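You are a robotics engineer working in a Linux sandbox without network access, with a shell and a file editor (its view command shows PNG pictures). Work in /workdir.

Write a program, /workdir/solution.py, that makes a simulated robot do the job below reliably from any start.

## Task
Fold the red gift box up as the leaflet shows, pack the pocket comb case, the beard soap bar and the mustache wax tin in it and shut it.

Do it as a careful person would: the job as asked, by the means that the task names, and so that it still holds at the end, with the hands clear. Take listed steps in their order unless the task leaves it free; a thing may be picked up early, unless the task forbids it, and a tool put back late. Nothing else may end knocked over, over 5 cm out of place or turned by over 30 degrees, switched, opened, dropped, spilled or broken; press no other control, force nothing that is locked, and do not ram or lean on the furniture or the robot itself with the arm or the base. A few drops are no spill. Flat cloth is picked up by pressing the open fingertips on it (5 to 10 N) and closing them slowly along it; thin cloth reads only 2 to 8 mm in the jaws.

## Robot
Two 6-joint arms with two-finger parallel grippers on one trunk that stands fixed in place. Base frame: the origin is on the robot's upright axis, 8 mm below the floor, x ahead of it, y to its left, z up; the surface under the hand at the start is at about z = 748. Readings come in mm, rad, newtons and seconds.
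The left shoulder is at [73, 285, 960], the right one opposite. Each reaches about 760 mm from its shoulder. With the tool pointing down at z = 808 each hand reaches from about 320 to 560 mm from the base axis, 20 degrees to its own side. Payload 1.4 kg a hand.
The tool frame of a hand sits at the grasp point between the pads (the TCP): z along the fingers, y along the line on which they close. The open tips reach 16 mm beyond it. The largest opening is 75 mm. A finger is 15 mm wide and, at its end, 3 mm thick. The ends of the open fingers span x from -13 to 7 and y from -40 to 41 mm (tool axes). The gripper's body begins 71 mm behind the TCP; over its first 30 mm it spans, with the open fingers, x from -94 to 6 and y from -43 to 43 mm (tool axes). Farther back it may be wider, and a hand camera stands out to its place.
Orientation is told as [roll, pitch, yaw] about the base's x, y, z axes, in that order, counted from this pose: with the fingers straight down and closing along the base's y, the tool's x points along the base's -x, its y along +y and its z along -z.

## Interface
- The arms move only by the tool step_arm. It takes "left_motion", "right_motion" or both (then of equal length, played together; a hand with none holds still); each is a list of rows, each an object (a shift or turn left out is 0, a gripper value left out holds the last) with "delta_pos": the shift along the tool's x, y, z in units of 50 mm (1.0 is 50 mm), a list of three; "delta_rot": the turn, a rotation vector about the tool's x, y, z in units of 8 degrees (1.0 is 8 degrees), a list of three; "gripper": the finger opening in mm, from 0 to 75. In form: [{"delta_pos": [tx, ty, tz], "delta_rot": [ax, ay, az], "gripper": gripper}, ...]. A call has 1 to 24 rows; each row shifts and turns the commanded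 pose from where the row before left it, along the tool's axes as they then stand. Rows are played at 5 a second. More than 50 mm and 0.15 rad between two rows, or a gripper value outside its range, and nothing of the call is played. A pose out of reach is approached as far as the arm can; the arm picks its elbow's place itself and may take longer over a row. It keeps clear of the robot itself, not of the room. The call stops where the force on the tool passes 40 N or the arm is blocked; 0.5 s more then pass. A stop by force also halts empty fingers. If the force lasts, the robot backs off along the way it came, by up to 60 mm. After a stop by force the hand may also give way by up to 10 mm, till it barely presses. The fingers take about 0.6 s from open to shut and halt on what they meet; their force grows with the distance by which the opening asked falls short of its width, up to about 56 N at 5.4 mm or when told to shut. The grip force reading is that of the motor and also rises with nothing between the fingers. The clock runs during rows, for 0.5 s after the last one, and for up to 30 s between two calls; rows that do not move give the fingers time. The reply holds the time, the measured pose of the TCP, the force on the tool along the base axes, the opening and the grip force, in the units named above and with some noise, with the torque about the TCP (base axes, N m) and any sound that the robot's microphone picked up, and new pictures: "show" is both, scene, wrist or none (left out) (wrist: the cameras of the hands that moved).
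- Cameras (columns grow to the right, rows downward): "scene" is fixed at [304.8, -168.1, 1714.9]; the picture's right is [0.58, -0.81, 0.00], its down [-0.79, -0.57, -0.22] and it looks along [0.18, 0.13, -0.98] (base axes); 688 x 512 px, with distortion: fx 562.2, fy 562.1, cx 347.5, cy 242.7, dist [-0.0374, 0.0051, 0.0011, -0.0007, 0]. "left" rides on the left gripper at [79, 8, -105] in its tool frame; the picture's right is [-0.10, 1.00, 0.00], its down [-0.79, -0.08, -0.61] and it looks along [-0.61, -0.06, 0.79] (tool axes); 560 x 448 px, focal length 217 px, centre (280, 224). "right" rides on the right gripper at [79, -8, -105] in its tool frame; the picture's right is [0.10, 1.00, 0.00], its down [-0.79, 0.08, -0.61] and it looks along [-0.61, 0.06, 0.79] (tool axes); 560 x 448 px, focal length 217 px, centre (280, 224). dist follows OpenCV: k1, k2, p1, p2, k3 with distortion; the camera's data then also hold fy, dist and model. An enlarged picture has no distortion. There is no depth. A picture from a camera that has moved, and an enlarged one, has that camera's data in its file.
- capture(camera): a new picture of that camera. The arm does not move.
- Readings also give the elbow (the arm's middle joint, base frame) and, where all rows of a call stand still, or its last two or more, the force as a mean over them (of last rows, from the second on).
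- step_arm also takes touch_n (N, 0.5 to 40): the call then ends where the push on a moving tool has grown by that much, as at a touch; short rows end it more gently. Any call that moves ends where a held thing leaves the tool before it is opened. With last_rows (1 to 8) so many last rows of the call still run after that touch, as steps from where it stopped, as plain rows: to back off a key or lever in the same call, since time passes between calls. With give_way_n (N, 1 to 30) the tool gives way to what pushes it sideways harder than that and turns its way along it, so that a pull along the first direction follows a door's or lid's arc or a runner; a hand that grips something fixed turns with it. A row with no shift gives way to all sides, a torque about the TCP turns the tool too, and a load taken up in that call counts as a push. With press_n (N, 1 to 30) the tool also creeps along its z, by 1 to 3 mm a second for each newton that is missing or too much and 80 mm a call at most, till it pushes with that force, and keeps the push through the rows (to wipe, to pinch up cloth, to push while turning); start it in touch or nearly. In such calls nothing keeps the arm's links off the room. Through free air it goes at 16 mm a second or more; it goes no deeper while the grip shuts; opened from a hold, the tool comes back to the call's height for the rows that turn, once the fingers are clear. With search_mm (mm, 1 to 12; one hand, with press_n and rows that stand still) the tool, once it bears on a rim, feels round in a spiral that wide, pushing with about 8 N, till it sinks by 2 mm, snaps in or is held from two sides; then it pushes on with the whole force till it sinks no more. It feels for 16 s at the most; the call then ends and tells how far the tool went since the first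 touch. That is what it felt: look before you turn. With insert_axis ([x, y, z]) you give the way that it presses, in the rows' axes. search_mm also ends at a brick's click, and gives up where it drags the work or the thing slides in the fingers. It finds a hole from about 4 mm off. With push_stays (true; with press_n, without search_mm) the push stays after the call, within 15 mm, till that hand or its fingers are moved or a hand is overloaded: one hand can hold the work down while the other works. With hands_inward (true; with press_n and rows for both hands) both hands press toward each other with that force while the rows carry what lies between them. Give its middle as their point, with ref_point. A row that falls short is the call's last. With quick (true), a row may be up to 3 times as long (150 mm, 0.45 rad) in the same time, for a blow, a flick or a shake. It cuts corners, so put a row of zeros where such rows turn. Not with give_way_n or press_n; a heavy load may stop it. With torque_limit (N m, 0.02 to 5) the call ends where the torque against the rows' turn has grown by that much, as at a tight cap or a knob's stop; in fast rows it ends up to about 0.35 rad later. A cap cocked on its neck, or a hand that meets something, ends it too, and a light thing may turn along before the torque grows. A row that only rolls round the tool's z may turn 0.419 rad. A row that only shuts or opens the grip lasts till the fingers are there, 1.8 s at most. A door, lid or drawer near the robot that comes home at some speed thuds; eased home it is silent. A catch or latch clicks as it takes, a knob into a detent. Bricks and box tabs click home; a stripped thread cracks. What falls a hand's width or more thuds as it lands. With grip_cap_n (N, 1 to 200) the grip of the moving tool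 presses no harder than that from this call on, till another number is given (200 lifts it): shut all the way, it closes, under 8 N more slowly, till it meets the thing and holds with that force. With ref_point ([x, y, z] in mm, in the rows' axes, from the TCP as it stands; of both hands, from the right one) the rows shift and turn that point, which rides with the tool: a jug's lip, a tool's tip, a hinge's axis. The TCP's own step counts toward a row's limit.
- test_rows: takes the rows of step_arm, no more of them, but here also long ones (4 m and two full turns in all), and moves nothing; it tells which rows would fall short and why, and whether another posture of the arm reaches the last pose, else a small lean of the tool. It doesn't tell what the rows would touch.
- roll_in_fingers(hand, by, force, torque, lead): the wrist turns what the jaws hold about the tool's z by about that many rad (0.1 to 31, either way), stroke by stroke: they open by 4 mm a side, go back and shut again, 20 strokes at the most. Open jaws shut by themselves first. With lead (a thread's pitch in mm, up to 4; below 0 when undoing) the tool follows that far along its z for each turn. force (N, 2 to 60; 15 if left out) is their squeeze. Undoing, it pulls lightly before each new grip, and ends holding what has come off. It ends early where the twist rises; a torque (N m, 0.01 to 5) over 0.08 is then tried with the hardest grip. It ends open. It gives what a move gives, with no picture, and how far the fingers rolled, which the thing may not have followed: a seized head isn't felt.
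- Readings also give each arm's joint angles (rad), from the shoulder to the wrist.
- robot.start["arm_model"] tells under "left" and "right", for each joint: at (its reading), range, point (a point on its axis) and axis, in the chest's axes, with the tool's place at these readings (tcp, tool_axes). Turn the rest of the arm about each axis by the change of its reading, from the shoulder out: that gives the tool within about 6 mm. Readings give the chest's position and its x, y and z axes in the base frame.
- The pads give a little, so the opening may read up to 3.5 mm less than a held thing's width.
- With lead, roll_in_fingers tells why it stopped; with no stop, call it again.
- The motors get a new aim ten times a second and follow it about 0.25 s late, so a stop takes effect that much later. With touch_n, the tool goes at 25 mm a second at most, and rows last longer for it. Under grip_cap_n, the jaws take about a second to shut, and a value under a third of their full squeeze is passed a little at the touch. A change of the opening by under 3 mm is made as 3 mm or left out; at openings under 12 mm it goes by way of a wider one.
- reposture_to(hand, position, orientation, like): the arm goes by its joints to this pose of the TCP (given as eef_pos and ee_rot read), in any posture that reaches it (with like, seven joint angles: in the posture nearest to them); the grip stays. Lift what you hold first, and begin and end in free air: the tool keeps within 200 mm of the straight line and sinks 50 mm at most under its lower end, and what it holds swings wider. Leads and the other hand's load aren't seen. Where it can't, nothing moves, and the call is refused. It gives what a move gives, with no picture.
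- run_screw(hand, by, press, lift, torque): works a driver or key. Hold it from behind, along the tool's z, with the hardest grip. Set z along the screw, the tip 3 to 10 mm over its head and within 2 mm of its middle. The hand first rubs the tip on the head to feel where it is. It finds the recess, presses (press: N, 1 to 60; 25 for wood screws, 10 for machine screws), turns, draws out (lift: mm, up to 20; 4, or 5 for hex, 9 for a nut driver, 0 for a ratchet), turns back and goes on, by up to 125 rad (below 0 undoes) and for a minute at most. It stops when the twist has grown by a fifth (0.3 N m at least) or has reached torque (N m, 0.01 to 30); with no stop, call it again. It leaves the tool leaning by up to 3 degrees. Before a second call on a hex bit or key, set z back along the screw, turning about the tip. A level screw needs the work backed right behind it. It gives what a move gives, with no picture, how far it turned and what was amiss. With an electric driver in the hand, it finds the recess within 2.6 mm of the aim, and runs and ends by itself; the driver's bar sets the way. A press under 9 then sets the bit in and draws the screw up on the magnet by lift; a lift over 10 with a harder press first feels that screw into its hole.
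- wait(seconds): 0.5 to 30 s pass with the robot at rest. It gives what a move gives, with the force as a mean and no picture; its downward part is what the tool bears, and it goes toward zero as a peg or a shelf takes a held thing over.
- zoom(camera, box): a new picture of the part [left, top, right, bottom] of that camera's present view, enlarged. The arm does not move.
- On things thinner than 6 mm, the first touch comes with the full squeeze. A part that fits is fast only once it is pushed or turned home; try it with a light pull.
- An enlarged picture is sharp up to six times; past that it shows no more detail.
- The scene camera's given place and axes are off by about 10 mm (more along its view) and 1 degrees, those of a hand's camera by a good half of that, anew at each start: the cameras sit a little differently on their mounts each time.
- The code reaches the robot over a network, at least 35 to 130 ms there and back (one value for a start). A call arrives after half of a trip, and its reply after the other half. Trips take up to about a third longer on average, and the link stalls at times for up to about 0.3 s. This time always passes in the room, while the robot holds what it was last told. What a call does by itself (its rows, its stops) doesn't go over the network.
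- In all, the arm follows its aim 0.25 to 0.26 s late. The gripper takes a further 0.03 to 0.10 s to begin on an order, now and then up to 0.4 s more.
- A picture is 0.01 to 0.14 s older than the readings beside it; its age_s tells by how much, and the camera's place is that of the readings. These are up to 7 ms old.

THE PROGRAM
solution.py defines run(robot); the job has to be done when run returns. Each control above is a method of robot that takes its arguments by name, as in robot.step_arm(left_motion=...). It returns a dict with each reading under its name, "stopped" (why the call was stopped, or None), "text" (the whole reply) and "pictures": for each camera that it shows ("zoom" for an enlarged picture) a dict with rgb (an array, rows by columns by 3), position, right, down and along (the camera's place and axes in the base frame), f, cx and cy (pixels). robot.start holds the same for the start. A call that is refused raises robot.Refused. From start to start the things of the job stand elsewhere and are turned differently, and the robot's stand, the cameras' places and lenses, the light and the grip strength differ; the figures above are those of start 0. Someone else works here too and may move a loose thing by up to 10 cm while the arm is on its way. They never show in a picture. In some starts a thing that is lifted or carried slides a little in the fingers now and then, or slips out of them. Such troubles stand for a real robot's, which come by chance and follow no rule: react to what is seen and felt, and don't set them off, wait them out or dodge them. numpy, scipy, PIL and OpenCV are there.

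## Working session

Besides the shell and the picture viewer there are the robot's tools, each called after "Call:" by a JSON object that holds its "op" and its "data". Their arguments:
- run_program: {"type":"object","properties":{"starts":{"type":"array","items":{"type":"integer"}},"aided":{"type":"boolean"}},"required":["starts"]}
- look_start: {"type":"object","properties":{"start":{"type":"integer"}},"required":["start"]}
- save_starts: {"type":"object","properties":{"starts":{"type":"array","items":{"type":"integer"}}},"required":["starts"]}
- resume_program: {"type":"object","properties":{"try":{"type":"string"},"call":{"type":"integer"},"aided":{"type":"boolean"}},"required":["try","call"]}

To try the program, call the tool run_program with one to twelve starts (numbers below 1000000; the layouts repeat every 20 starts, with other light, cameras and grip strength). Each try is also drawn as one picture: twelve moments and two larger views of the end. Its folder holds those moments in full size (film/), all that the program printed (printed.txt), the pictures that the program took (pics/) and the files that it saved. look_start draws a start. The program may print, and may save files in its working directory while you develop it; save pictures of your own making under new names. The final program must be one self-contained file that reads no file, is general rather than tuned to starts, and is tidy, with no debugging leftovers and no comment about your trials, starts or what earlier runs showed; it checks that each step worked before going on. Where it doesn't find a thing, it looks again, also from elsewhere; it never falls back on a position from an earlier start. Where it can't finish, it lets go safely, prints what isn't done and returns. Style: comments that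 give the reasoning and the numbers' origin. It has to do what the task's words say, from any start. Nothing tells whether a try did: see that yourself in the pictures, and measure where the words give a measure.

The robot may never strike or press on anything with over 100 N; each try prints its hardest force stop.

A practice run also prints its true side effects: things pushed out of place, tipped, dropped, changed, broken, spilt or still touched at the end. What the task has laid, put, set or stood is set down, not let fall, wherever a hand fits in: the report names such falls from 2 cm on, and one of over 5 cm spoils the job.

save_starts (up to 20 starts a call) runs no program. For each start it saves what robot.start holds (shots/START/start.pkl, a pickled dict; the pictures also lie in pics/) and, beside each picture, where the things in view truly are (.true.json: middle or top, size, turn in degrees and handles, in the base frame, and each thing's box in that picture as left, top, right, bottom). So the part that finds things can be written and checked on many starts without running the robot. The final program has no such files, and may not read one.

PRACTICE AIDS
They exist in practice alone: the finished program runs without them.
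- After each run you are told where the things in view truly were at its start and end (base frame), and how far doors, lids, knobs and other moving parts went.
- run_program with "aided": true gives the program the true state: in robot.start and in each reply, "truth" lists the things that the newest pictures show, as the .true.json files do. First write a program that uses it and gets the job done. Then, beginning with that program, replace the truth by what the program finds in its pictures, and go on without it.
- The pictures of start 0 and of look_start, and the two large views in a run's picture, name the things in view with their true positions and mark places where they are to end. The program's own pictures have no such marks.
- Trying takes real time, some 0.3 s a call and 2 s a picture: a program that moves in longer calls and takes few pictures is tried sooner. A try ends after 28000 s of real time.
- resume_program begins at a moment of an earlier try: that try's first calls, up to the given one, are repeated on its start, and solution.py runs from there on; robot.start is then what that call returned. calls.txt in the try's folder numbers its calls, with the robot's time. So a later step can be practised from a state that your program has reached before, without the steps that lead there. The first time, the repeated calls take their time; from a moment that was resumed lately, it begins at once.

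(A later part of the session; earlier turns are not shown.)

```bash
cd /workdir/src; cat p6_fold.py
```

```text
# ---------------------------------------------------------------------------- folding

class Folder(Bench):
    """The single folds.  Each begins with both hands clear; `hand` folds and the other one holds."""

    def angle(self, hand, name):
        return self.folds[crease(hand, name)]

    def hold_flat(self, hand, point, R, force, jaws=0, clear=(0, 0, 28)):
        """Press card that lies on the table.  The hand lands gently before it bears down."""
        spot = aim((*point, 3), R, jaws=jaws)
        self.enter(hand, beside(spot, *clear))
        self.way_out[hand] = [beside(spot, *clear)]
        self.go(hand, beside(spot, z=25), beside(spot, z=7), step=12, exact=True)
        self.bear_down(hand, spot, force)
        return spot._replace(force=np.array([0., 0, -force]))

    def hold_side(self, hand, force):
        """Two spread fingertips on the flat side flap keep the box from turning."""
        self.hold_flat(hand, (178, 0), facing(0, 35), force, 70, clear=(20, -8, 30))

    def hold_middle(self, hand):
        return self.hold_flat(hand, (28, 0), facing(0, 42), 20, 52)

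    def hold_base(self, hand):
        return self.hold_flat(hand, (36, -7), facing(9, 28, 342), 12, clear=(26, -7, 72))

    def hold_wall(self, hand, force, v=-10, u=70, rock=20):
        """Lay the shut fingers across the top of a finished side wall."""
        spot = aim((u, v, 60), abreast(72, rock), jaws=0)
        if self.here(hand).pose[0, 3] > 200:
            self.enter(hand, beside(spot, 40, 0, 30))
        self.go(hand, beside(spot, 40, 0, 30), beside(spot, z=8), exact=True)
        self.way_out[hand] = [beside(spot, z=10), beside(spot, 60, -15 - v / 2, 24)]
        self.bear_down(hand, spot, force)

    def hold_any_side(self, hand):
        if self.angle(hand, 'outer') > 60:
            self.hold_wall(hand, 10)
        else:
            self.hold_side(hand, 12)

    def bear_down(self, hand, spot, force):
        self.go(hand, *[spot._replace(force=np.array([0, 0, -3.]))] * 3, step=3)
        if self.stray(hand)[2] < -7:
            raise Trouble('the holding hand has missed the box')
        self.go(hand, spot._replace(force=np.array([0., 0, -force])))

    def pop(self, hand, holder, edge, radius, start, top, duck=0):
        """Lift a flap off the table.  Nothing gets under flat card, so a pad is pushed against its
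        cut edge and carries it up by friction, on an arc about the crease.  The very tip may lose
        the edge, but leaves it a little higher each time, till a stroke has a lasting hold.
        duck: how much farther the hand rocks toward the robot on its way, to pass the lid's wing."""
        def pad(out, up, push=0, down=0):
            R = abreast(6, 11 + np.interp(-out, (3, 13), (0, duck)), -4)
            return aim((edge[0] + out, edge[1], up), R, (-push, 0, -down), 50, (6, -25, 0))

        def brace(push):    # the holder leans against the push, so that its soft joints stay put
            return holder._replace(force=holder.force - (.7 * push, 0, 0))

        def stroke(push, angles, seconds):
            self.go(hand, pad(4, 6), step=15, exact=True)
            # Land 3 mm outside the edge and slide in; the table's friction takes 2.4 N of the push.
            self.go(hand, pad(3, 0, 0, 1), pad(3, 0, 0, 2.5), *[pad(3, 0, 0, 4)] * 2, *[pad(0, 0, 6.4, 4)] * 2,
                    pad(0, 0, push, 4), other=[holder] * 7 + [brace(4)] * 3 + [brace(push)], step=2)
            arc = [cos_sin(angle) for angle in angles]
            self.go(hand, *[pad(radius * (c - 1), radius * s, push * c, .8 * push * s) for c, s in arc], step=11)
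            self.wait(seconds)
            held = self.stray(hand)[0] > -6     # without the edge, the pushing hand overshoots
            c, s = arc[-1]
            self.go(hand, pad(radius * (c - 1), .8 * radius * s), pad(10, .7 * radius * s), pad(10, 25), other=[holder])
            return held

        self.enter(hand, pad(8, 40))
        for _ in range(4):
            if start > 12 or stroke(6, (10, 20, 40), 3):
                break
        stroke(4, range(20, top + 1, 20), 7)
        self.go(hand, beside(pad(12, 60), 15))

    def pop_ear(self, hand, wall):
        """A long wall is too stiff to be lifted by friction, so its ear is bent up to serve as a handle."""
        edge = 137.4, {'back': 76, 'front': -84}[wall]
        self.pop(hand, self.hold_middle(OTHER[hand]), edge, 51.4, self.angle(hand, wall + '_ear'), 60)

    def raise_wall(self, hand, wall):
        """Swing a long wall up by that handle, far enough for a finger to get behind it."""
        self.hold_middle(OTHER[hand])
        ear, away = wall + '_ear', {'back': 1, 'front': -1}[wall]
        start, bent = max(0, self.angle(hand, wall)), max(35, self.angle(hand, ear))
        top, force = {'back': (84, 5.5), 'front': (76, 3)}[wall]        # the back wall carries the lid

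        def grip(angle, ear_angle=60, out=28, jaws=None, lift=0):
            # The hand turns only half as far as the wall; the ear pivots between the pads.
            on_ear = aim((86 + out, away * 94, 1), abreast(90, 0, away * angle / 2 + 6), spot=(0, 0, -12)).pose
            return Aim(panel(ear, **{wall: angle, ear: ear_angle}) @ on_ear, lift * hinge(wall, angle)[:3, 2], jaws)

        self.enter(hand, grip(start, bent, 82, 26))
        self.go(hand, grip(start, bent, 68), exact=True)
        self.go(hand, grip(start, bent + 12, 34, 20), step=8, exact=True)
        self.go(hand, *[grip(start, bent + 12, jaws=0)] * 9, grip_cap_n=12)
        self.go(hand, grip(start), *[grip(angle, lift=force) for angle in np.linspace(start, top, 9)], step=8)
        self.wait(8)
        self.go(hand, grip(top - 10), grip(top - 20), *[grip(top - 20, jaws=24)] * 3, grip(top - 24, out=70), step=10)

    def flatten_ear(self, hand, wall):
        """Undo the handle, or it would prop the wall up.  Close to the wall's crease, which is as easily undone."""
        self.hold_side(OTHER[hand], 12)
        ear, away = wall + '_ear', {'back': 1, 'front': -1}[wall]
        start = self.angle(hand, ear) + 15

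        def finger(angle):
            T = panel(ear, **{wall: self.angle(hand, wall), ear: angle})
            return aim(apply(T, (124, away * 76, 4)), facing(0, 15, 0), jaws=0, spot=(3, 0, 0))

        self.enter(hand, beside(finger(start), z=50))
        self.go(hand, finger(start), step=12, exact=True)
        self.go(hand, *map(finger, np.linspace(start, -4, 6)), step=5)
        self.wait(4)
        self.go(hand, finger(20), beside(finger(20), z=50))

    def stand_back(self, hand, top=156, force=7):
        """From behind, push the back wall over until its ears bear on the card below."""
        self.hold_side(OTHER[hand], 22)
        start = min(self.angle(hand, 'back'), 70)

        def finger(angle, push=0, rock=0):
            c, s = cos_sin(angle)
            # Below the lid, or its crease would give.  Till the wall is upright the finger's thick part
            # does the pushing, and it has to pass under the wing, so the tip stays lower still.
            height = max(23, 49 * s - 4 * c - np.interp(angle, (95, 120), (11, 0)))
            R = abreast(np.interp(angle, (95, 125, 150), (69, 50, 40)), rock)
            return aim((71, 56 + 49 * c + 4 * s, height), R, (0, -push * s, push * c), 0, (3, 0, 0))

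        self.enter(hand, aim((185, 100, 45), abreast(55, 8), jaws=0))
        self.go(hand, beside(finger(start), 78, 10), beside(finger(start), 0, 10))
        self.go(hand, *[finger(a, np.interp(a, (60, top - 18, top), (1, 2, force)))
                        for a in np.linspace(start, top, 15)], step=12)
        self.wait(10)
        back = [finger(a, rock=np.interp(a, (80, 130), (-14, 0))) for a in np.linspace(top - 11, 83, 5)]
        self.go(hand, *back, beside(back[-1], 85), aim((230, 45, 110), abreast(60, 10)), step=15)

    def stand_front(self, hand, top=156, force=7):
        self.hold_side(OTHER[hand], 22)
        start, flip = min(self.angle(hand, 'front'), 70), np.diag([1., -1, 1])
        R = rz(270) @ flip @ abreast(15, 32) @ flip

        def finger(angle, push=0, gap=0):
            (c, s), (c_low, s_low) = cos_sin(angle), cos_sin(max(angle, 70))
            # The tip hangs 12 mm past the wall's edge.
            point = (62, -56 - 57.4 * c + 12 * c_low - 4 * s_low - gap, 57.4 * s - 12 * s_low - 4 * c_low)
            return aim(point, R, (0, push * s, push * c), 0)

        self.enter(hand, beside(finger(start, gap=22), z=38))
        self.go(hand, finger(start, gap=22), finger(start, gap=10), step=15, exact=True)
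        self.go(hand, *[finger(a, np.interp(a, (top - 18, top), (2.5, force)))
                        for a in np.linspace(start + 2, top, 13)], step=8)
        self.wait(10)
        self.go(hand, *map(finger, np.linspace(top, 80, 6)[1:]), aim((80, -90, 100), R), step=10)

    def fold_back_ear(self, hand):
        """One stroke near the ear's end, ever lower on it, so that the wall is not levered open."""
        self.hold_side(OTHER[hand], 15)
        start, top = min(self.angle(hand, 'back_ear') - 5, 40), 158
        wall = min(self.angle(hand, 'back'), 90)
        postures = np.array([(265, 55, 355), (258, 56, 346), (244, 58, 333), (220, 58, 315)])

        def finger(angle, gap=0, push=1, farthest=None):
            point = [np.interp(farthest or angle, (0, 90, top), track) for track in ((125, 128, 130), (77, 74, 68))]
            R = facing(*[np.interp(angle, (-22, 40, 95, top), column) for column in postures.T])
            return against('back_ear', dict(back=wall, back_ear=angle), point, R, gap, push)

        self.enter(hand, beside(finger(start, 9), 45, 0, 20))
        self.go(hand, beside(finger(start, 9), 30), finger(start, 9), step=12, exact=True)
        self.go(hand, *map(finger, np.linspace(start, 90, 7)[1:]), step=10)
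        self.go(hand, *map(finger, np.linspace(90, top, 5)[1:]), step=10)
        self.wait(7)
        rest = sprung_back(top)
        off = finger(rest, 12, 0, top)
        self.go(hand, *[finger(top + part * (rest - top), 2 * part, 0, top) for part in (.25, .5, .75, 1)],
                off, beside(off, 60, 0, 20), step=10)

    def fold_front_ear(self, hand):
        """Shut fingers start the ear; then they open, and the second one backs the wall meanwhile."""
        self.hold_side(OTHER[hand], 15)
        start, top = 40 if self.angle(hand, 'front_ear') > 45 else -20, 156

        def touch(angle, R, gap, push):
            point = np.interp(angle, (0, top), (126, 129)), np.interp(angle, (0, top), (-72, -68))
            return against('front_ear', dict(front=92, front_ear=angle), point, R, gap,
                           push * np.interp(angle, (100, 140), (1, .3)), FINGER * (1, -1, 1))

        def shut(angle, gap=0):
            R = facing(np.interp(angle, (40, 95), (349, 354)), 45, np.interp(angle, (-22, 95), (330, 340)))
            return touch(angle, R, gap, 1)

        def spread(angle, gap=0):
            camera = np.interp(angle, (40, 90), (352, 360))
            one = touch(angle, facing(camera, 44, camera + np.interp(angle, (100, 125), (0, 3))), gap, 1)
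            to_wall = one.pose[1, 3] + 57 + np.interp(angle, (100, 130), (5, 0))
            jaws = 50 if angle < 100 else min(50, to_wall)
            return Aim(one.pose @ shift(0, jaws / 2, 0), one.force, jaws)

        self.enter(hand, beside(shut(start, 9), 45, 0, 25))
        self.go(hand, beside(shut(start, 9), 30, 0, 3), shut(start, 9), step=12, exact=True)
        self.go(hand, *map(shut, np.linspace(start, 95, 7)[1:]), step=10)
        self.go(hand, shut(75, 3), shut(55, 3), shut(42, 8), *[spread(42, 8)] * 3, step=10)
        self.go(hand, *map(spread, (60, 80, 100)), step=10)
        self.go(hand, *map(spread, np.linspace(100, top, 7)[1:]), step=4)
        self.wait(7)
        rest = sprung_back(top)
        off = spread(rest, 12)
        self.go(hand, *[spread(top + part * (rest - top), 2 * part) for part in (.25, .5, .75, 1)],
                off, beside(off, 60, 0, 20), step=6)

    def pop_side(self, hand):
        self.pop(hand, self.hold_base(OTHER[hand]), (206.8, -13), 58, self.side_lift(hand), 80, duck=21)

    def side_bend(self, hand):
        """The ridge's two creases lie too close together for the cameras to tell them apart."""
        return self.angle(hand, 'top') + self.angle(hand, 'inner')

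    def side_lift(self, hand):
        return self.angle(hand, 'outer') + self.side_bend(hand)

    def raise_side(self, hand):
        """The back of the inner finger pushes the raised end inward until the outer wall stands."""
        self.hold_base(OTHER[hand])
        jaws = 70

        def finger(outer, top, inner, push=0, gap=0):
            T, total = panel('inner', outer=outer, top=top, inner=inner), outer + top + inner
            if total < 80:      # on the cut edge, 12 mm above the tip; later the tip on the face
                point, spot = apply(T, (206.8, -5, 0)), (0, jaws / 2 + 5, -12)
            else:
                point, spot = apply(T, (195, -5, -2)), (0, jaws / 2 + 1.5, -1)
            return aim(point + (gap, 0, 0), abreast(np.interp(total, (32, 100, 140), (8, 25, 35)), 33),
                       push * T[:3, 2], jaws, spot)

        self.enter(hand, beside(finger(0, 8, 24, gap=20), z=25))
        self.go(hand, finger(0, 8, 24, gap=10), step=12, exact=True)
        shapes = [(0, 8, 24), (0, 12, 33), (0, 15, 45)] + [(outer, 18, 52) for outer in (8, 20, 35, 50, 65, 78, 87)]
        self.go(hand, *[finger(*shape, push=1.5) for shape in shapes], step=8)
        self.wait(6)
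        self.go(hand, finger(75, 14, 42), finger(60, 10, 32), finger(50, 8, 28, gap=8), finger(45, 8, 28, gap=25), step=10)

    def crease_ridge(self, hand):
        """The side wall has two creases 5 mm apart.  The stiffer one gives only when the ridge is
        pressed hard from above, and without it the tabs cannot reach their slots."""
        def finger(outer, top, inner, inward=0, down=0, gap=0):
            point = apply(panel('inner', outer=outer, top=top, inner=inner), (175, -10, -1))
            return aim(point + (gap, 0, 0), abreast(76, 10), (-inward, 0, -down), 0, (3, -2, 0))

        bent = np.clip(self.side_bend(hand) - 15, 33, 70)
        self.enter(hand, finger(44, 8, bent, gap=25))
        self.go(hand, finger(44, 8, bent, gap=10), exact=True)
        self.go(hand, *[finger(outer, 8, bent, .6) for outer in (44, 60, 70, 80, 88)], step=6)
        self.go(hand, finger(90, 15, max(bent, 50), 1.5, 1.5), finger(90, 20, 70, 1.5, 3), step=4)
        for force in (10, 15, 20, 25):
            if self.stray(hand)[2] < -18:
                raise Trouble('the finger has slipped off the ridge')
            self.go(hand, *[finger(90, 20, 70, 3, force)] * 2, step=4)
        self.wait(6)
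        self.go(hand, finger(90, 20, 70, 1, 2), *[finger(outer, 20, 40) for outer in (88, 70, 50)],
                finger(50, 20, 30, gap=20), step=6)

    def roll_side(self, hand):
        """Pinch the inner wall down over the ears, then draw it down until its tabs click home."""
        def rear(outer, gap=0, push=0):     # the lower fingertip on the outer wall, the upper one over the flap's end
            point = apply(panel('outer', outer=outer), (130, -8, 0)) + (gap, 0, 0)
            R = abreast(np.interp(outer, (50, 90), (55, 45)), np.interp(outer, (50, 90), (24, 30)))
            return aim(point, R, (-push, 0, 0), 74, (4, -37, 0))

        def pinch(top, inner, down_inside, up_outside):
            a = apply(panel('inner', outer=89, top=top, inner=inner), (151 + down_inside, -5, 0))
            b = apply(panel('outer', outer=89), (88.3 + up_outside, -5, 0))
            R = abreast(np.degrees(np.arctan2(a[2] - b[2], b[0] - a[0])), 33)
            return aim((a + b) / 2, R, (-1, 0, -.7), min(75, norm(b - a)), (4, 0, 0))

        def astride(z, lean, width, jaws=None, down=0):
            return aim((89.5, -5, z), abreast(lean, 33), (0, 0, -down), width if jaws is None else jaws, (0, -width / 2, 0))

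        self.enter(hand, beside(rear(46, 35), z=35))
        self.go(hand, rear(46, 5), step=15, exact=True)
        try:
            self.go(hand, *[rear(outer, push=1) for outer in (50, 60, 70, 80, 89)], step=6)
            for shape in (54, 16, 34, 38), (55, 40, 40, 34), (68, 48, 40, 32), (80, 56, 40, 28), (86, 62, 42, 22):
                self.go(hand, *[pinch(*shape)] * 3, step=3, turn=.05)
                if self.arms[hand].width > pinch(*shape).jaws + 10:
                    raise Trouble('the flap stands edgewise in the jaws')
            self.go(hand, astride(19, 0, 30), astride(18, -4, 25), step=3, turn=.05)
            for width in 20, 15, 10:        # the tabs scrape over the base here, so the grip is capped
                self.go(hand, *[astride(18, -4, width)] * 3, step=2, turn=.05, grip_cap_n=18)
            self.go(hand, *[astride(18, -4, 6, 0)] * 4, *[astride(18, 0, 6, 0)] * 2)
            self.go(hand, *[astride(18, 0, 6, 0)] * 5, grip_cap_n=3)
            for z in 12, 8:
                self.go(hand, *[astride(z, 0, 6, 0, 7)] * 4, step=.7)
            self.go(hand, astride(12, 0, 6, 0), *[astride(14, 0, 50)] * 4, step=4)
        finally:
            # Out by the way in: a wall that has not latched springs open and would hang in rising jaws.
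            self.go(hand, astride(34, 20, 74), *map(rear, (88, 70, 46)), beside(rear(46, 35), z=35), step=10, grip_cap_n=200)

    def latch_side(self, hand):
        if self.angle(hand, 'outer') > 80:      # the tabs stand in their slots; a press on the ridge seats them
            self.hold_wall(hand, 18)
        else:
            self.hold_any_side(OTHER[hand])
            if self.side_bend(hand) < 90:       # bent any farther, the flap would duck under the finger
                self.crease_ridge(hand)
            self.roll_side(hand)

    def fold_wing(self, hand):
        """The other hand steadies the upright lid by the tuck flap, which is still flat."""
        holder, start, top = OTHER[hand], min(self.angle(hand, 'wing'), 45), 158
        lid = dict(back=90, lid=0)

        def steady(u, z, jaws=None, down=0):
            return aim((u, 55, z), facing(0, 24), (0, 0, -down), jaws)

        def finger(angle, gap=0):
            R = facing(np.interp(angle, (0, 155), (360, 348)), 50, np.interp(angle, (0, 155), (362, 330)))
            return against('wing', dict(lid, wing=angle), (119, 188), R, gap, 1)

        self.swing({holder: steady(150, 215, 50), hand: beside(finger(start, 15), 70, 0, 20)})
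        self.go(holder, steady(70, 205), steady(10, 203), other=[finger(start, 12)], exact=True)
        self.way_out[holder] = [steady(10, 203, 40)] * 3 + [steady(70, 205), steady(150, 215)]
        self.go(holder, *[steady(10, 203, 0)] * 5, steady(10, 203, 0, 4))
        for angles in np.linspace(start, 50, 3), (70, 95), (115, 135, top):
            self.go(hand, *map(finger, angles), step=8)
        self.wait(7)
        rest = sprung_back(top)
        self.go(hand, *[finger(top + part * (rest - top), 2 * part) for part in (.25, .5, .75, 1)], finger(rest, 15), step=8)

    def fold_tuck(self, hand):
        """A push would bend the lid instead, so the nearly shut jaws twist the flap like a wrench.
        Once it is bent over, a finger can press it on from above."""
        self.hold_wall(OTHER[hand], 10, v=-30)
        top = 132

        def wrench(angle, up=10, jaws=4, lid=0):
            R = abreast(90, 0, np.interp(angle, (20, 80), (65, 90)))
            return Aim(panel('tuck', back=90, lid=lid, tuck=angle - lid) @ pose(R, (0, 223.7 + up, 1)), np.zeros(3), jaws)

        def finger(angle, gap=0, down=2, farthest=None):
            R = rx(np.interp(farthest or angle, (60, 150), (5, 20))) @ facing(0, 25)
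            return against('tuck', dict(back=90, tuck=angle), (0, 264.7), R, gap)._replace(force=np.array([0., 0, -down]))

        if self.angle(hand, 'tuck') < 40:
            self.swing({hand: beside(wrench(0, 75, 40), 140, -30)})
            self.go(hand, wrench(0, 68, 40), wrench(0, 10, 40), exact=True)
            self.go(hand, *[wrench(0)] * 3, *[wrench(a, lid=-a / 9) for a in (15, 30, 45, 60, 75, 86)])
            self.wait(7)
            self.go(hand, wrench(70, lid=-4), wrench(58), wrench(58, jaws=30), wrench(58, 75, 30),
                    beside(wrench(58, 75, 0), 0, 10, 25))
        else:
            self.enter(hand, finger(55, 25, 0))
        self.go(hand, finger(55, 25, 0), finger(55, 10, 0), exact=True)
        for angles in (55, 70, 85), (100, 115, top):
            self.go(hand, *map(finger, angles), step=8)
        self.wait(8)
        rest = sprung_back(top)
        self.go(hand, *[finger(a, 0, 0, top) for a in np.linspace(top, rest, 5)[1:]], finger(rest, 25, 0, top), step=8)

    @staticmethod
    def on_lid(angle, gap=0, forward=0, down=0):
        R = rx(np.interp(angle, (0, 45, 90), (-6, 0, 5))) @ facing(0, np.interp(angle, (0, 60), (45, 30)))
        return against('lid', dict(back=90, lid=angle), (-5, 202), R, gap)._replace(force=np.array([0., -forward, -down]))

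    def lower_lid(self, hand):
        """Bring the lid down until the tuck flap nearly meets the front wall; it springs back half way."""
        start = min(self.angle(hand, 'lid'), 30)
        self.hold_wall(OTHER[hand], 14, v=-42, u=73, rock=18)
        self.enter(hand, beside(self.on_lid(start, 8), z=50))
        self.go(hand, self.on_lid(start, 8), exact=True)
        self.go(hand, *[self.on_lid(a, 0, 2, 1) for a in np.linspace(start, 38, 4)], self.on_lid(50, 0, 1, 1), step=8)
        self.wait(6)
        self.go(hand, self.on_lid(40), self.on_lid(30), step=8)
        self.leave(OTHER[hand])     # it is in the wing's way; from here on the push is downward and holds the box
        self.go(hand, *[self.on_lid(a, down=1) for a in (42, 54, 65, 75, 83)], step=8)
        self.wait(8)
        self.go(hand, *map(self.on_lid, (70, 60, 50)), self.on_lid(50, 30), step=8)

    def tuck_in(self, hand):
        """The flap's end passes inside the front wall only while it is bent by more than 103 degrees.
        One hand stands behind the box; the other pinches flap and lid and leads both down."""
        lid, tuck, steerer = self.angle(hand, 'lid'), self.angle(hand, 'tuck'), OTHER[hand]

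        def stop(gap, z=20, push=0):
            return aim((-8, 67 + gap, z), rx(-10) @ facing(0, 36), (0, -push, 0), 0)

        def pinch(lid, tuck, gap=0, along=32):
            a = apply(panel('tuck', back=90, lid=lid, tuck=tuck), (5, 223.7 + along, -gap))
            b = apply(panel('lid', back=90, lid=lid), (5, 193.7, -gap))
            R = rx(np.degrees(np.arctan2(b[2] - a[2], b[1] - a[1]))) @ facing(0, 38)
            return aim((a + b) / 2, R, (0, 0, 0) if gap else (0, 1, -.5), min(75, norm(b - a)))

        over = pinch(lid, tuck, 14)
        self.enter(hand, stop(12, 110))
        self.go(hand, stop(8, 40), stop(4), step=15, exact=True)
        self.enter(steerer, beside(over, 40, 0, 40))
        self.go(steerer, over, exact=True)
        self.go(hand, stop(0), step=3)
        for shapes in [(lid, tuck), (52, 85)], [(54, 100), (55, 112)], [(62, 113)], [(68, 112)], [(73, 106, 0, 29)]:
            self.go(steerer, *[pinch(*shape) for shape in shapes], other=[stop(0, push=1)], step=3, turn=.05)
        off = pinch(73, 100, 3, 29)
        self.go(steerer, off, off._replace(jaws=60), other=[stop(0, push=1), stop(0)], step=4)
        self.go(steerer, beside(off, 0, -15, 40)._replace(jaws=60), other=[stop(10), stop(15, 108)])

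    def press_lid(self, hand):
        self.enter(hand, self.on_lid(70, 25))
        self.go(hand, self.on_lid(72, 4), exact=True)
        self.go(hand, *[self.on_lid(a, down=force) for a, force in ((75, 1), (80, 2), (85, 3), (90, 3), (90, 6))], step=3)
        self.wait(8)
        self.go(hand, self.on_lid(90), self.on_lid(90, 60), step=8)
```

```bash
cd /workdir/src; cat p4a_see.py p4b_measure.py p4c_things.py
```

```text
# ---------------------------------------------------------------------------- seeing

def camera_pose(picture):
    axes = np.column_stack([picture['right'], picture['down'], picture['along']])
    return pose(nearest_rotation(axes), picture['position'])


class View:
    """A picture without distortion, and the best known pose T of its camera."""

    def __init__(self, picture, T):
        self.T, self.focal = T, picture['f']
        self.centre = np.array([picture['cx'], picture['cy']]) - .5
        self.rgb = cv2.GaussianBlur(np.float32(picture['rgb']), (0, 0), .7)

    def project(self, points, T=None):
        T = self.T if T is None else T
        local = (points - T[:3, 3]) @ T[:3, :3]
        return self.centre + self.focal * local[..., :2] / np.maximum(local[..., 2:], 1)

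    def on_plane(self, pixels, z, T=None):
        T = self.T if T is None else T
        rays = np.c_[(pixels - self.centre) / self.focal, np.ones(len(pixels))] @ T[:3, :3].T
        return T[:3, 3] + rays * ((z - T[2, 3]) / np.minimum(rays[:, 2], -.02))[:, None]

    def colour(self, pixels):
        pixels = np.float32(np.clip(pixels, -9, 9999))
        return cv2.remap(self.rgb, pixels[..., 0], pixels[..., 1], cv2.INTER_LINEAR)

    def plan(self, xs, ys, z):
        """The level z as seen from straight above: a row for each y, a column for each x."""
        return self.colour(self.project(np.stack(np.meshgrid(xs, ys, [z]), -1)[:, :, 0]))


def is_red(rgb):
    return (rgb[..., 0] > 1.7 * rgb[..., 1]) & (rgb[..., 0] > 35)


def white_of(rgb):
    """The colour of the bare table in a picture, which differs from camera to camera."""
    rgb = rgb[::4, ::4].reshape(-1, 3)
    grey = rgb[(rgb.max(1) < 1.5 * rgb.min(1)) & (rgb[:, 1] > 75)]
    return np.median(grey, 0) if len(grey) > 100 else np.array([160., 150, 135])


def rim_points(outline, spacing):
    """Points along the longer sides of an anticlockwise outline, and their outward normals."""
    points, normals = [], []
    for a, b in zip(outline[:-1], outline[1:]):
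        length, along = norm(b - a), unit(b - a)
        if length >= 8:
            for distance in np.linspace(2, length - 2, max(2, int(length / spacing))):
                points.append((*(a + distance * along), 0))
                normals.append((along[1], -along[0], 0))
    return np.array(points), np.array(normals)


RIM, RIM_NORMAL = rim_points(OUTLINE, 4)
PLAIN = (np.abs(RIM[:, 0]) < 206) | (np.abs(np.abs(RIM[:, 1]) - 29.5) > 12)    # not on the four tabs
RIM, RIM_NORMAL = RIM[PLAIN], RIM_NORMAL[PLAIN]


def spot_blank(view, z):
    """Rough pose of the flat blank: its outline is tried at every place and turn before the robot."""
    xs, ys = np.arange(-120, 881, 5.), np.arange(-600, 601, 5.)
    plan = view.plan(xs, ys, z)
    red = is_red(plan)
    if not red.any():
        return None
    # Red speaks for the blank and bright table against it; dark things may just hide it.
    votes = np.float32(red) - (~red & (plan[..., 1] > .8 * np.median(plan[red, 0])))
    best, found = 1000, None        # the whole blank has about 3900 cells
    for yaw in range(-180, 180, 5):
        shape = np.zeros((121, 121), 'f')
        cv2.fillPoly(shape, [np.int32(np.round(OUTLINE @ rz(yaw)[:2, :2].T / 5 + 60))], 1)
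        match = cv2.matchTemplate(votes, 2 * shape - cv2.dilate(shape, np.ones((7, 7))), cv2.TM_CCORR)
        _, score, _, (i, j) = cv2.minMaxLoc(match)
        if score > best:
            best, found = score, level(xs[i + 60], ys[j + 60], z, yaw)
    return found


def red_to_table(view, pixels, normals, reach):
    """Where red card gives way to bright table along each normal, and whether it does."""
    steps = np.arange(-reach - 3, reach + 3.01, .5)
    rgb = view.colour(pixels[:, None] + normals[:, None] * steps[None, :, None])
    inside, outside, green = rgb[:, :-10], rgb[:, 10:], rgb[..., 1]
    fits = is_red(inside) & (outside[..., 0] < 1.45 * outside[..., 1]) & (outside[..., 1] > .7 * inside[..., 0])
    score = (green[:, 6:-4] - green[:, 4:-6]) * fits / (1 + (steps[5:-5] / reach) ** 2)
    best = score.argmax(1)
    rise = np.maximum(np.diff(np.take_along_axis(green, best[:, None] + np.arange(11), 1)), 0) ** 2
    fine = (rise * (np.arange(10) * .5 + .25)).sum(1) / (rise.sum(1) + 1e-6)
    # Blur lets the brighter side eat 0.38 pixels into the darker one.
    return pixels + normals * (steps[best] + fine + .38)[:, None], score.max(1) > 4


def locate_camera(view, blank, reaches=(25, 20, 14, 8, 4, 3)):
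    """Correct view.T so that the flat blank's rim is where the picture shows it.
    Gives the covariance of the result, or None if the rim does not fit."""
    for reach in reaches:
        rim = RIM.copy()
        faces_camera = ((apply(inv(blank), view.T[:3, 3]) - RIM) * RIM_NORMAL).sum(1) > 0
        rim[:, 2] = np.where(faces_camera, 0, 1.6)      # the card's lower or upper edge shows
        pixels = view.project(apply(blank, rim))
        along = unit(view.project(apply(blank, rim + RIM_NORMAL @ rz(90).T)) - pixels)
        out = view.project(apply(blank, rim + RIM_NORMAL)) - pixels
        out = unit(out - along * (out * along).sum(1)[:, None])
        seen, good = red_to_table(view, pixels, out, reach)
        if good.sum() < 50:
            return None
        points, seen, out = apply(blank, rim[good]), seen[good], out[good]

        def misfit(step):
            return np.r_[((view.project(points, nudge(view.T, step)) - seen) * out).sum(1), step * .01 * reach]

        fit = least_squares(misfit, np.zeros(6), loss='cauchy', f_scale=reach / 6)
        view.T = nudge(view.T, fit.x)
    return inv(fit.jac.T @ fit.jac) / 4 if (np.abs(fit.fun[:-6]) < .7).mean() > .8 else None


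def red_rim(view):
    """Pixels where the largest red patch meets the table, and their outward normals."""
    red = cv2.morphologyEx(np.uint8(is_red(view.rgb)), cv2.MORPH_CLOSE, np.ones((3, 3)))
    contours = cv2.findContours(red, cv2.RETR_EXTERNAL, cv2.CHAIN_APPROX_NONE)[0]
    if not contours:
        return np.zeros((0, 2)), np.zeros((0, 2))
    contour = np.float64(max(contours, key=cv2.contourArea)[:, 0])
    some = slice(0, None, max(3, len(contour) // 260))
    normals = unit(np.roll(contour, -4, 0) - np.roll(contour, 4, 0))[some, ::-1] * (-1, 1)
    pixels, good = red_to_table(view, contour[some], normals, 2)
    return pixels[good], normals[good]


class Calibration:
    """Finds one arm's errors from pictures of the flat blank taken by its hand camera:
    six joint offsets, the camera's place and turn on the hand, the shoulder's shift and tilt."""

    SPREAD = np.array([1, 1, 1, 4, 4, 4, 6, 6, 6, 1, 1, 1, 25, 25, 15, 1.5, 1.5])   # likely sizes

    def __init__(self, arm, blank):
        self.arm, self.blank = arm, blank
        self.errors, self.joints, self.views, self.rims = np.zeros(17), [], [], []

    def add(self, picture):
        self.arm.nominal_mount = inv(self.arm.reading @ TIP) @ camera_pose(picture)
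        self.joints.append(self.arm.q + self.arm.flex(self.arm.q))
        self.views.append(View(picture, None))
        self.rims.append(red_rim(self.views[-1]))

    def unpack(self, errors):
        shoulder = self.arm.chain.points[0]
        base = nudge(shift(*shoulder), np.r_[errors[12:], 0]) @ shift(*-shoulder)
        return np.radians(errors[:6]), base, nudge(self.arm.nominal_mount, errors[6:12])

    def cameras(self, errors):
        offsets, base, mount = self.unpack(errors)
        return [base @ self.arm.chain.forward(q + offsets) @ TIP @ mount for q in self.joints]

    def rough(self, scales):
        """Pair each seen rim point with the nearest like point of the outline, ever more strictly."""
        to_blank = inv(self.blank)
        for scale in scales:
            weight = 10 + 2 * scale
            tree, pairs = cKDTree(np.c_[RIM, RIM_NORMAL * weight]), []
            for T, view, (pixels, normals) in zip(self.cameras(self.errors), self.views, self.rims):
                T = to_blank @ T
                points = view.on_plane(pixels, 1, T)
                out = unit(np.cross(view.on_plane(pixels + normals[:, ::-1] * (1, -1), 1, T) - points, (0, 0, 1)))
                distance, index = tree.query(np.c_[points, out * weight])
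                pixel_size = np.abs(((view.on_plane(pixels + normals, 1, T) - points) * out).sum(1))
                near = distance < 10 + 4 * scale
                pairs.append((view, pixels[near], index[near], scale * (.5 + .5 * pixel_size[near])))

            def misfit(errors):
                return np.concatenate([((view.on_plane(pixels, 1, to_blank @ T) - RIM[i]) * RIM_NORMAL[i]).sum(1) / size
                                       for T, (view, pixels, i, size) in zip(self.cameras(errors), pairs)])

            miss = misfit(self.errors)
            J = np.column_stack([(misfit(self.errors + step) - miss) / 1e-3 for step in 1e-3 * np.eye(17)])
            trust = .3 / (1 + miss ** 2)
            self.errors = self.errors - np.linalg.solve(J.T * trust @ J + np.diag(self.SPREAD ** -2),
                                                        J.T @ (trust * miss) + self.errors / self.SPREAD ** 2)
        self.arm.offsets, self.arm.base, self.arm.mount = self.unpack(self.errors)

    def fine(self):
        """Locate the camera in each picture and fit the errors to those poses.  True if they agree."""
        weights = []
        for T, view in zip(self.cameras(self.errors), self.views):
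            view.T = T
            cov = locate_camera(view, self.blank, (6, 4, 3))
            unmodelled = np.diag([.4, .4, .4, .1, .1, .1]) ** 2
            weights.append(np.zeros((6, 6)) if cov is None else inv(np.linalg.cholesky(cov + unmodelled)))

        def misfit(errors):
            gaps = [inv(view.T) @ T for T, view in zip(self.cameras(errors), self.views)]
            rows = [w @ np.r_[gap[:3, 3], np.degrees(logr(gap[:3, :3]))] for w, gap in zip(weights, gaps)]
            return np.r_[np.ravel(rows), errors / self.SPREAD]

        fit = least_squares(misfit, self.errors, loss='soft_l1', f_scale=2)
        self.errors = fit.x
        self.arm.offsets, self.arm.base, self.arm.mount = self.unpack(self.errors)
        return sum(w.any() and norm(miss) < 6 for w, miss in zip(weights, fit.fun[:-17].reshape(-1, 6))) >= 7


def find_leaflet(view, blank):
    """Pose of the foot of the leaflet's stand (x along it, y away from the robot), or None.
    The leaflet's lowest row is two drawings in the card's own red, 200 mm apart."""
    xs, ys = np.arange(440, 900, 3.), np.arange(-560, 560, 3.)
    plan = view.plan(xs, ys, blank[2, 3] + 38)
    card = np.median(view.colour(view.project(apply(blank, .7 * RIM))[None])[0], 0)
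    red = np.uint8((plan[..., 0] > plan[..., 1] * (card[0] / card[1]) ** .6) & (plan[..., 0] > 35))
    hidden = view.on_plane(view.project(apply(blank, RIM + 4 * RIM_NORMAL)), blank[2, 3] + 38)
    cv2.fillPoly(red, [np.int32((hidden[:, :2] - (xs[0], ys[0])) / 3)], 0)
    _, _, stats, centres = cv2.connectedComponentsWithStats(cv2.morphologyEx(red, cv2.MORPH_CLOSE, np.ones((3, 3))))
    spots = (xs[0], ys[0]) + 3 * centres
    rays = np.insert(spots, 2, blank[2, 3] + 38, 1) - view.T[:3, 3]
    areas = 9 * stats[:, 4] * rays[:, 2] / (rays @ (-.87, 0, .5))       # on the leaning board
    spots = spots[(2200 < areas) & (areas < 11000)]
    pairs = [(a, b) for a in spots for b in spots if a[1] - b[1] > 160 and norm(a - b) < 225]
    if not pairs:
        return None
    a, b = min(pairs, key=lambda pair: pair[0][0] + pair[1][0])
    return level(*(a + b) / 2, blank[2, 3], np.degrees(np.arctan2(*(b - a)[::-1]))) @ shift(0, -24, 0)


def leaflet_room(leaflet, points):
    """How far the points keep from the leaflet, a board 420 mm wide that leans back by 30 degrees."""
    if leaflet is None:
        return np.inf
    along, ahead, up = apply(inv(leaflet), points).T
    return np.maximum(.55 * up - ahead, np.abs(along) - 212).min()


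def find_table(views, blank):
    """The outline of as much of the table top as the views show.  The blank may hang over its edge."""
    xs, ys, cells = np.arange(100, 700, 5.), np.arange(-620, 620, 5.), []
    for view in views:
        plan = view.plan(xs, ys, blank[2, 3])
        ratio = plan / white_of(plan)
        table = np.uint8((ratio.min(2) > .72) & (ratio.max(2) < 1.15 * ratio.min(2)))
        table = cv2.morphologyEx(table, cv2.MORPH_OPEN, np.ones((5, 5)))
        cells += [patch for patch in cv2.findContours(table, cv2.RETR_EXTERNAL, cv2.CHAIN_APPROX_SIMPLE)[0]
                  if cv2.contourArea(patch) > 1500]
    if not cells:
        raise Failure('the table cannot be made out')
    return (xs[0], ys[0]) + 5 * cv2.convexHull(np.vstack(cells))[:, 0]


# ---------------------------------------------------------------------------- measuring the folds

def chart_blank():
    """A map of the blank's panels (1 mm cells, u and v + 300), and points along the edges of each:
    their place, outward normal and panel, and the panel beyond if the edge is a crease."""
    chart, edges = np.full((600, 600), -1, np.int32), []
    for kind, part in enumerate(PANELS.values()):
        cv2.fillPoly(chart, [np.int32(np.add(part.outline, 300))], kind)
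    for index, (side, name) in enumerate(SHEETS):
        outline = PANELS[name].outline
        for point, normal in zip(*rim_points(np.array(outline + outline[:1]), 7)):
            beyond = apply(MIRROR[side], point + 2 * normal)
            joined = [i for i, (its_side, other) in enumerate(SHEETS)
                      if (name == PANELS[other].parent or other == PANELS[name].parent)
                      and within(PANELS[other].outline, apply(MIRROR[its_side], beyond)) > 0]
            edges.append((point, normal, index, joined[0] if joined else -1))
    return chart, *map(np.array, zip(*edges))


CHART, EDGE, EDGE_NORMAL, EDGE_SHEET, EDGE_BEYOND = chart_blank()
KINDS = np.array([list(PANELS).index(name) for _, name in SHEETS])


class Measurement:
    """Fits the model of the box to several views, the scene camera's first.  A state is the box's shift
    and turn, the fold angles, and a shift in pixels for each further view, whose pose is less sure."""

    def __init__(self, views, box):
        self.views, self.box = views, box
        # Table, shadow and the card's own tan cut edges are all much less red than its faces.
        self.redness = [np.maximum(view.rgb[..., 0] - 1.4 * view.rgb[..., 1], 0) for view in views]
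        self.votes = []
        for view in views:
            red, green, _ = np.moveaxis(view.rgb[::2, ::2], -1, 0)
            self.votes.append(np.interp(red / (green + 2), (1.5, 2.3), (-1, .6)) * np.interp(red, (35, 70), (0, 1)))

    def frame(self, state):
        return self.box @ level(*state[:2], 0, state[2])

    def poses(self, state):
        return self.frame(state) @ sheet_poses(dict(zip(CREASES, state[3:])))

    def project(self, number, state, points):
        return self.views[number].project(points) + (state[len(state) - 2 * number:][:2] if number else 0)

    @staticmethod
    def place(poses, sheets, points):
        return np.einsum('nij,nj->ni', poses[sheets, :3, :3], points) + poses[sheets, :3, 3]

    def contours(self, number, state, poses):
        """The points at which the red of a face should end in that view: their panel, place on it,
        pixel and outward normal."""
        to_sheets = inv(poses)[:, :3]
        eye = to_sheets @ self.views[number].T[:, 3]
        inside = eye[:, 2] > 1      # which face of each panel is turned to the camera
        ends = (EDGE_BEYOND < 0) | (inside[EDGE_BEYOND] & ~inside[EDGE_SHEET])
        sheets, normals = EDGE_SHEET[ends], EDGE_NORMAL[ends]
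        local = EDGE[ends] + np.outer(inside[sheets], (0, 0, 2))
        points = self.place(poses, sheets, local)
        # Follow each point's line of sight to the plane of every panel.
        start = to_sheets[:, :, :3] @ points.T + to_sheets[:, :, 3:]
        ray = (eye[:, :, None] - start) / norm(points - self.views[number].T[:3, 3], axis=1)
        way = (1 - start[:, 2]) / (ray[:, 2] + 1e-9)
        u, v = np.int32(np.clip(start[:, :2] + way[:, None] * ray[:, :2], -300, 299) + 300).swapaxes(0, 1)
        hidden = (way > 1.5) & (CHART[v, u] == KINDS[:, None]) & (np.arange(len(SHEETS))[:, None] != sheets)
        pixels, along, out = (self.project(number, state, self.place(poses, sheets, local + offset))
                              for offset in (0, normals @ rz(90).T, normals))
        along, out = along - pixels, out - pixels
        shown = (~hidden.any(0) & (norm(along, axis=1) > .3)
                 & (pixels > 8).all(1) & (pixels < np.subtract(self.redness[number].shape[::-1], 8)).all(1))
        across = unit(along[:, ::-1] * (1, -1))
        across *= np.sign((across * out).sum(1))[:, None]
        return sheets[shown], local[shown], pixels[shown], across[shown]

    def falls(self, number, pixels, normals, reach, spacing, shaded=0):
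        """How sharply the red falls off near each pixel (0 to 1), and how far along its normal.
        Where a shaded face stands before a lit one the red rises instead; that counts by `shaded`."""
        steps, span = np.arange(-reach - 2, reach + 2.01, spacing), int(2 / spacing)
        spots = np.float32(pixels[:, None] + normals[:, None] * steps[None, :, None])
        red = cv2.remap(self.redness[number], spots[..., 0], spots[..., 1], cv2.INTER_LINEAR)
        before, after = red[:, :-2 * span], red[:, 2 * span:]
        rise = shaded * (after - before) / (after + 20) * (red[:, :1] > 20)
        fall = np.maximum((before - after) / (before + 20), rise) / (1 + (steps[span:-span] / reach) ** 2)
        around = fall.argmax(1)[:, None] + np.arange(2 * span + 1)
        slope = np.minimum(np.diff(np.take_along_axis(red, around, 1)), 0) ** 2 + 1e-9
        return fall.max(1), (slope * (steps[around[:, 1:]] - spacing / 2)).sum(1) / slope.sum(1)

    def score(self, state):
        """Red under the model's outline and edges along its contours speak for a state."""
        poses, total = self.poses(state), 0
        corners, ends = np.vstack(list(map(apply, poses, CORNERS))), np.cumsum(list(map(len, CORNERS)))
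        for number, votes in enumerate(self.votes):
            mask = np.zeros(votes.shape, np.uint8)
            for outline in np.split(np.int32(np.clip(self.project(number, state, corners), -2000, 2000) * 4), ends[:-1]):
                cv2.fillPoly(mask, [outline], 1, shift=3)
            total += votes[mask > 0].sum() / 30
            _, _, pixels, normals = self.contours(number, state, poses)
            if len(pixels):
                total += (np.minimum(2.5 * self.falls(number, pixels, normals, 4, 1, .8)[0], 1) - .3).sum()
        return total

    def climb(self, state, axes, steps):
        """Walk uphill along those axes of the state, in ever shorter steps."""
        best = self.score(state)
        for step in steps:
            for axis in axes:
                for sign in 1, -1:
                    while (score := self.score(trial := state + sign * step * axis)) > best:
                        best, state = score, trial
        return state

    def state(self, folds):
        return np.r_[0, 0, 0, [folds[key] for key in CREASES], np.zeros(2 * len(self.views) - 2)]

    def search(self, folds):
        """Find a box that has been moved far, by trying it at every place and turn round about."""
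        state, shifts = self.state(folds), range(-120, 121, 15)
        trials = (np.r_[u, v, turn, state[3:]] for u in shifts for v in shifts for turn in range(-36, 37, 12))
        self.box = self.frame(max(trials, key=self.score))

    def refine(self, state, axes, reach):
        """Least squares between the contours and the edges near them.  Also gives the share of them that fit."""
        poses, matches, count = self.poses(state), [], 0
        for number in range(len(self.views)):
            sheets, local, pixels, normals = self.contours(number, state, poses)
            count += len(pixels)
            if len(pixels):
                fall, offset = self.falls(number, pixels, normals, reach, .5)
                seen, good = pixels + normals * offset[:, None], fall > .2
                matches.append((number, sheets[good], local[good], seen[good], normals[good] / (2 if number else 1)))

        def misfit(trial):
            poses = self.poses(trial)
            return np.concatenate([((self.project(number, trial, self.place(poses, sheets, local)) - seen) * normals).sum(1)
                                   for number, sheets, local, seen, normals in matches] + [(trial - state) / 6])

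        trial = state
        J = np.column_stack([misfit(state + step) - misfit(state - step) for step in axes / 2])
        for _ in range(4):
            miss = misfit(trial)
            trust = 1 / (1 + (4 * miss / reach) ** 2)
            trust[-len(state):] = 1
            trial = trial - np.linalg.solve(J.T * trust @ J, J.T @ (trust * miss)) @ axes
        return trial, (np.abs(miss[:-len(state)]) < 1.2).sum() / max(count, 1)

    def fit(self, folds, expected, locked):
        """The box's pose, its fold angles and the share of its contours that fit.  The search sets out both
        from the last known angles and from the expected ones, and tries each of those creases all round.
        The locked creases, many of them hidden by then, are left as they are."""
        starts = [self.state(folds)] + [self.state({**folds, **expected})] * bool(expected)
        axes = np.eye(len(starts[0]))
        bend = dict(zip(CREASES, axes[3:]))
        free = np.delete(axes, [3 + CREASES.index(key) for key in locked], 0)
        moves = [axes[0], axes[1], axes[2] / 2]
        moves += [bend[key] / lever for key, lever in (('back', 3), ('lid', 2), ('front', 1)) if key not in locked]
        likely = moves + [bend[key] for key in expected]
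        state = max((self.climb(start, likely, (12, 6, 6, 3)) for start in starts), key=self.score)
        for axis in map(bend.get, expected):
            state = max([state] + [state + axis * (angle - state @ axis) for angle in range(-15, 116, 5)], key=self.score)
        state = self.climb(state, moves + list(free[3:]), (3,))
        for reach in 6, 4, 3:
            state, share = self.refine(state, free, reach)
        return self.frame(state), dict(zip(CREASES, state[3:])), share


# ---------------------------------------------------------------------------- finding the things

def has_colour(colour, rgb):
    """Where a picture, divided by the table's colour, is tan, green or black."""
    red, green, blue = np.moveaxis(rgb + .03, -1, 0)
    if colour == 'tan':
        return (green > 1.22 * blue) & (red > 1.08 * green) & (red < 1.7 * green) & (green > .25)
    if colour == 'green':
        return (green > 1.2 * red) & (green > 1.12 * blue)
    return (green < .5) & (red < .5) & (red < 1.55 * green) & (green < 1.25 * red) & (green > .04)


def spot_thing(view, name, z):
    """The few most likely poses of a thing on the level z: patches of its colour, shape and size."""
    thing, xs, ys = THINGS[name], np.arange(60, 810, 3.), np.arange(-690, 690, 3.)
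    coloured = np.uint8(has_colour(thing.colour, view.plan(xs, ys, z + .7 * thing.size[2]) / white_of(view.rgb)))
    coloured = np.float32(cv2.morphologyEx(coloured, cv2.MORPH_CLOSE, np.ones((3, 3))))
    matches = []
    for yaw in range(0, 1 if thing.round else 180, 10):
        shape = np.zeros((49, 49), 'f')
        cv2.fillPoly(shape, [np.int32(np.round((thing_outline(name) @ rz(yaw).T)[:, :2] / 3 + 24))], 1)
        margin = cv2.dilate(shape, np.ones((9, 9))) - cv2.dilate(shape, np.ones((3, 3)))
        matches.append(cv2.matchTemplate(coloured, shape / shape.sum() - margin / margin.sum(), cv2.TM_CCORR))
    match, guesses = np.max(matches, 0), []
    while match.max() > .45 and len(guesses) < 3:
        i, j = cv2.minMaxLoc(match)[3]
        guesses.append(level(xs[i + 24], ys[j + 24], z, 10 * np.argmax([m[j, i] for m in matches])))
        cv2.circle(match, (i, j), 15, 0, -1)
    return guesses


def fit_thing(view, name, guess):
    """The pose near a guess in which the thing's top has its colour and its silhouette covers most of that
    colour, or None if it is not there.  Its sides may be too dark to tell."""
    thing, foot = THINGS[name], thing_outline(name)
    top = foot + (0, 0, thing.size[2])
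    whole, rgb = np.vstack([foot, top]), view.rgb / white_of(view.rgb)
    brush = np.ones((int(7 * view.focal / apart(view.T, guess)[0]) | 1,) * 2)       # 7 mm, to paint out the print
    coloured = cv2.morphologyEx(np.uint8(has_colour(thing.colour, rgb)), cv2.MORPH_CLOSE, brush) > 0
    # Its golden print tells the tin from a deep shadow or a part of the robot.
    gold = (rgb[..., 1] > 1.14 * rgb[..., 2]) & (rgb[..., 1] > .25) & coloured & (thing.colour == 'black')

    def cover(T, points):
        hull = cv2.convexHull(np.int32(np.clip(view.project(apply(T, points)), -2000, 2000) * 8))
        return cv2.fillConvexPoly(np.zeros(gold.shape, np.uint8), hull, 1, shift=3) > 0

    def score(T):
        face = cover(T, top)
        return coloured[cover(T, whole)].sum() - 2 * (~coloured[face]).sum() + 4 * gold[face].sum()

    place = guess
    for step in 4, 2, 1, .4:
        moves = [level(*(sign * step * axis)) for axis in np.eye(4)[[0, 1] if thing.round else [0, 1, 3]] for sign in (1, -1)]
        while score(trial := max((place @ move for move in moves), key=score)) > score(place):
            place = trial
    face, inside = cover(place, top), cover(place, whole)
    around = (cv2.dilate(np.uint8(inside), brush, iterations=3) > 0) & ~inside
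    if not face.any() or not around.any() or coloured[face].mean() < .75 or coloured[around].mean() > .45:
        return None
    return place if thing.colour != 'black' or gold[face].mean() > .015 else None
```

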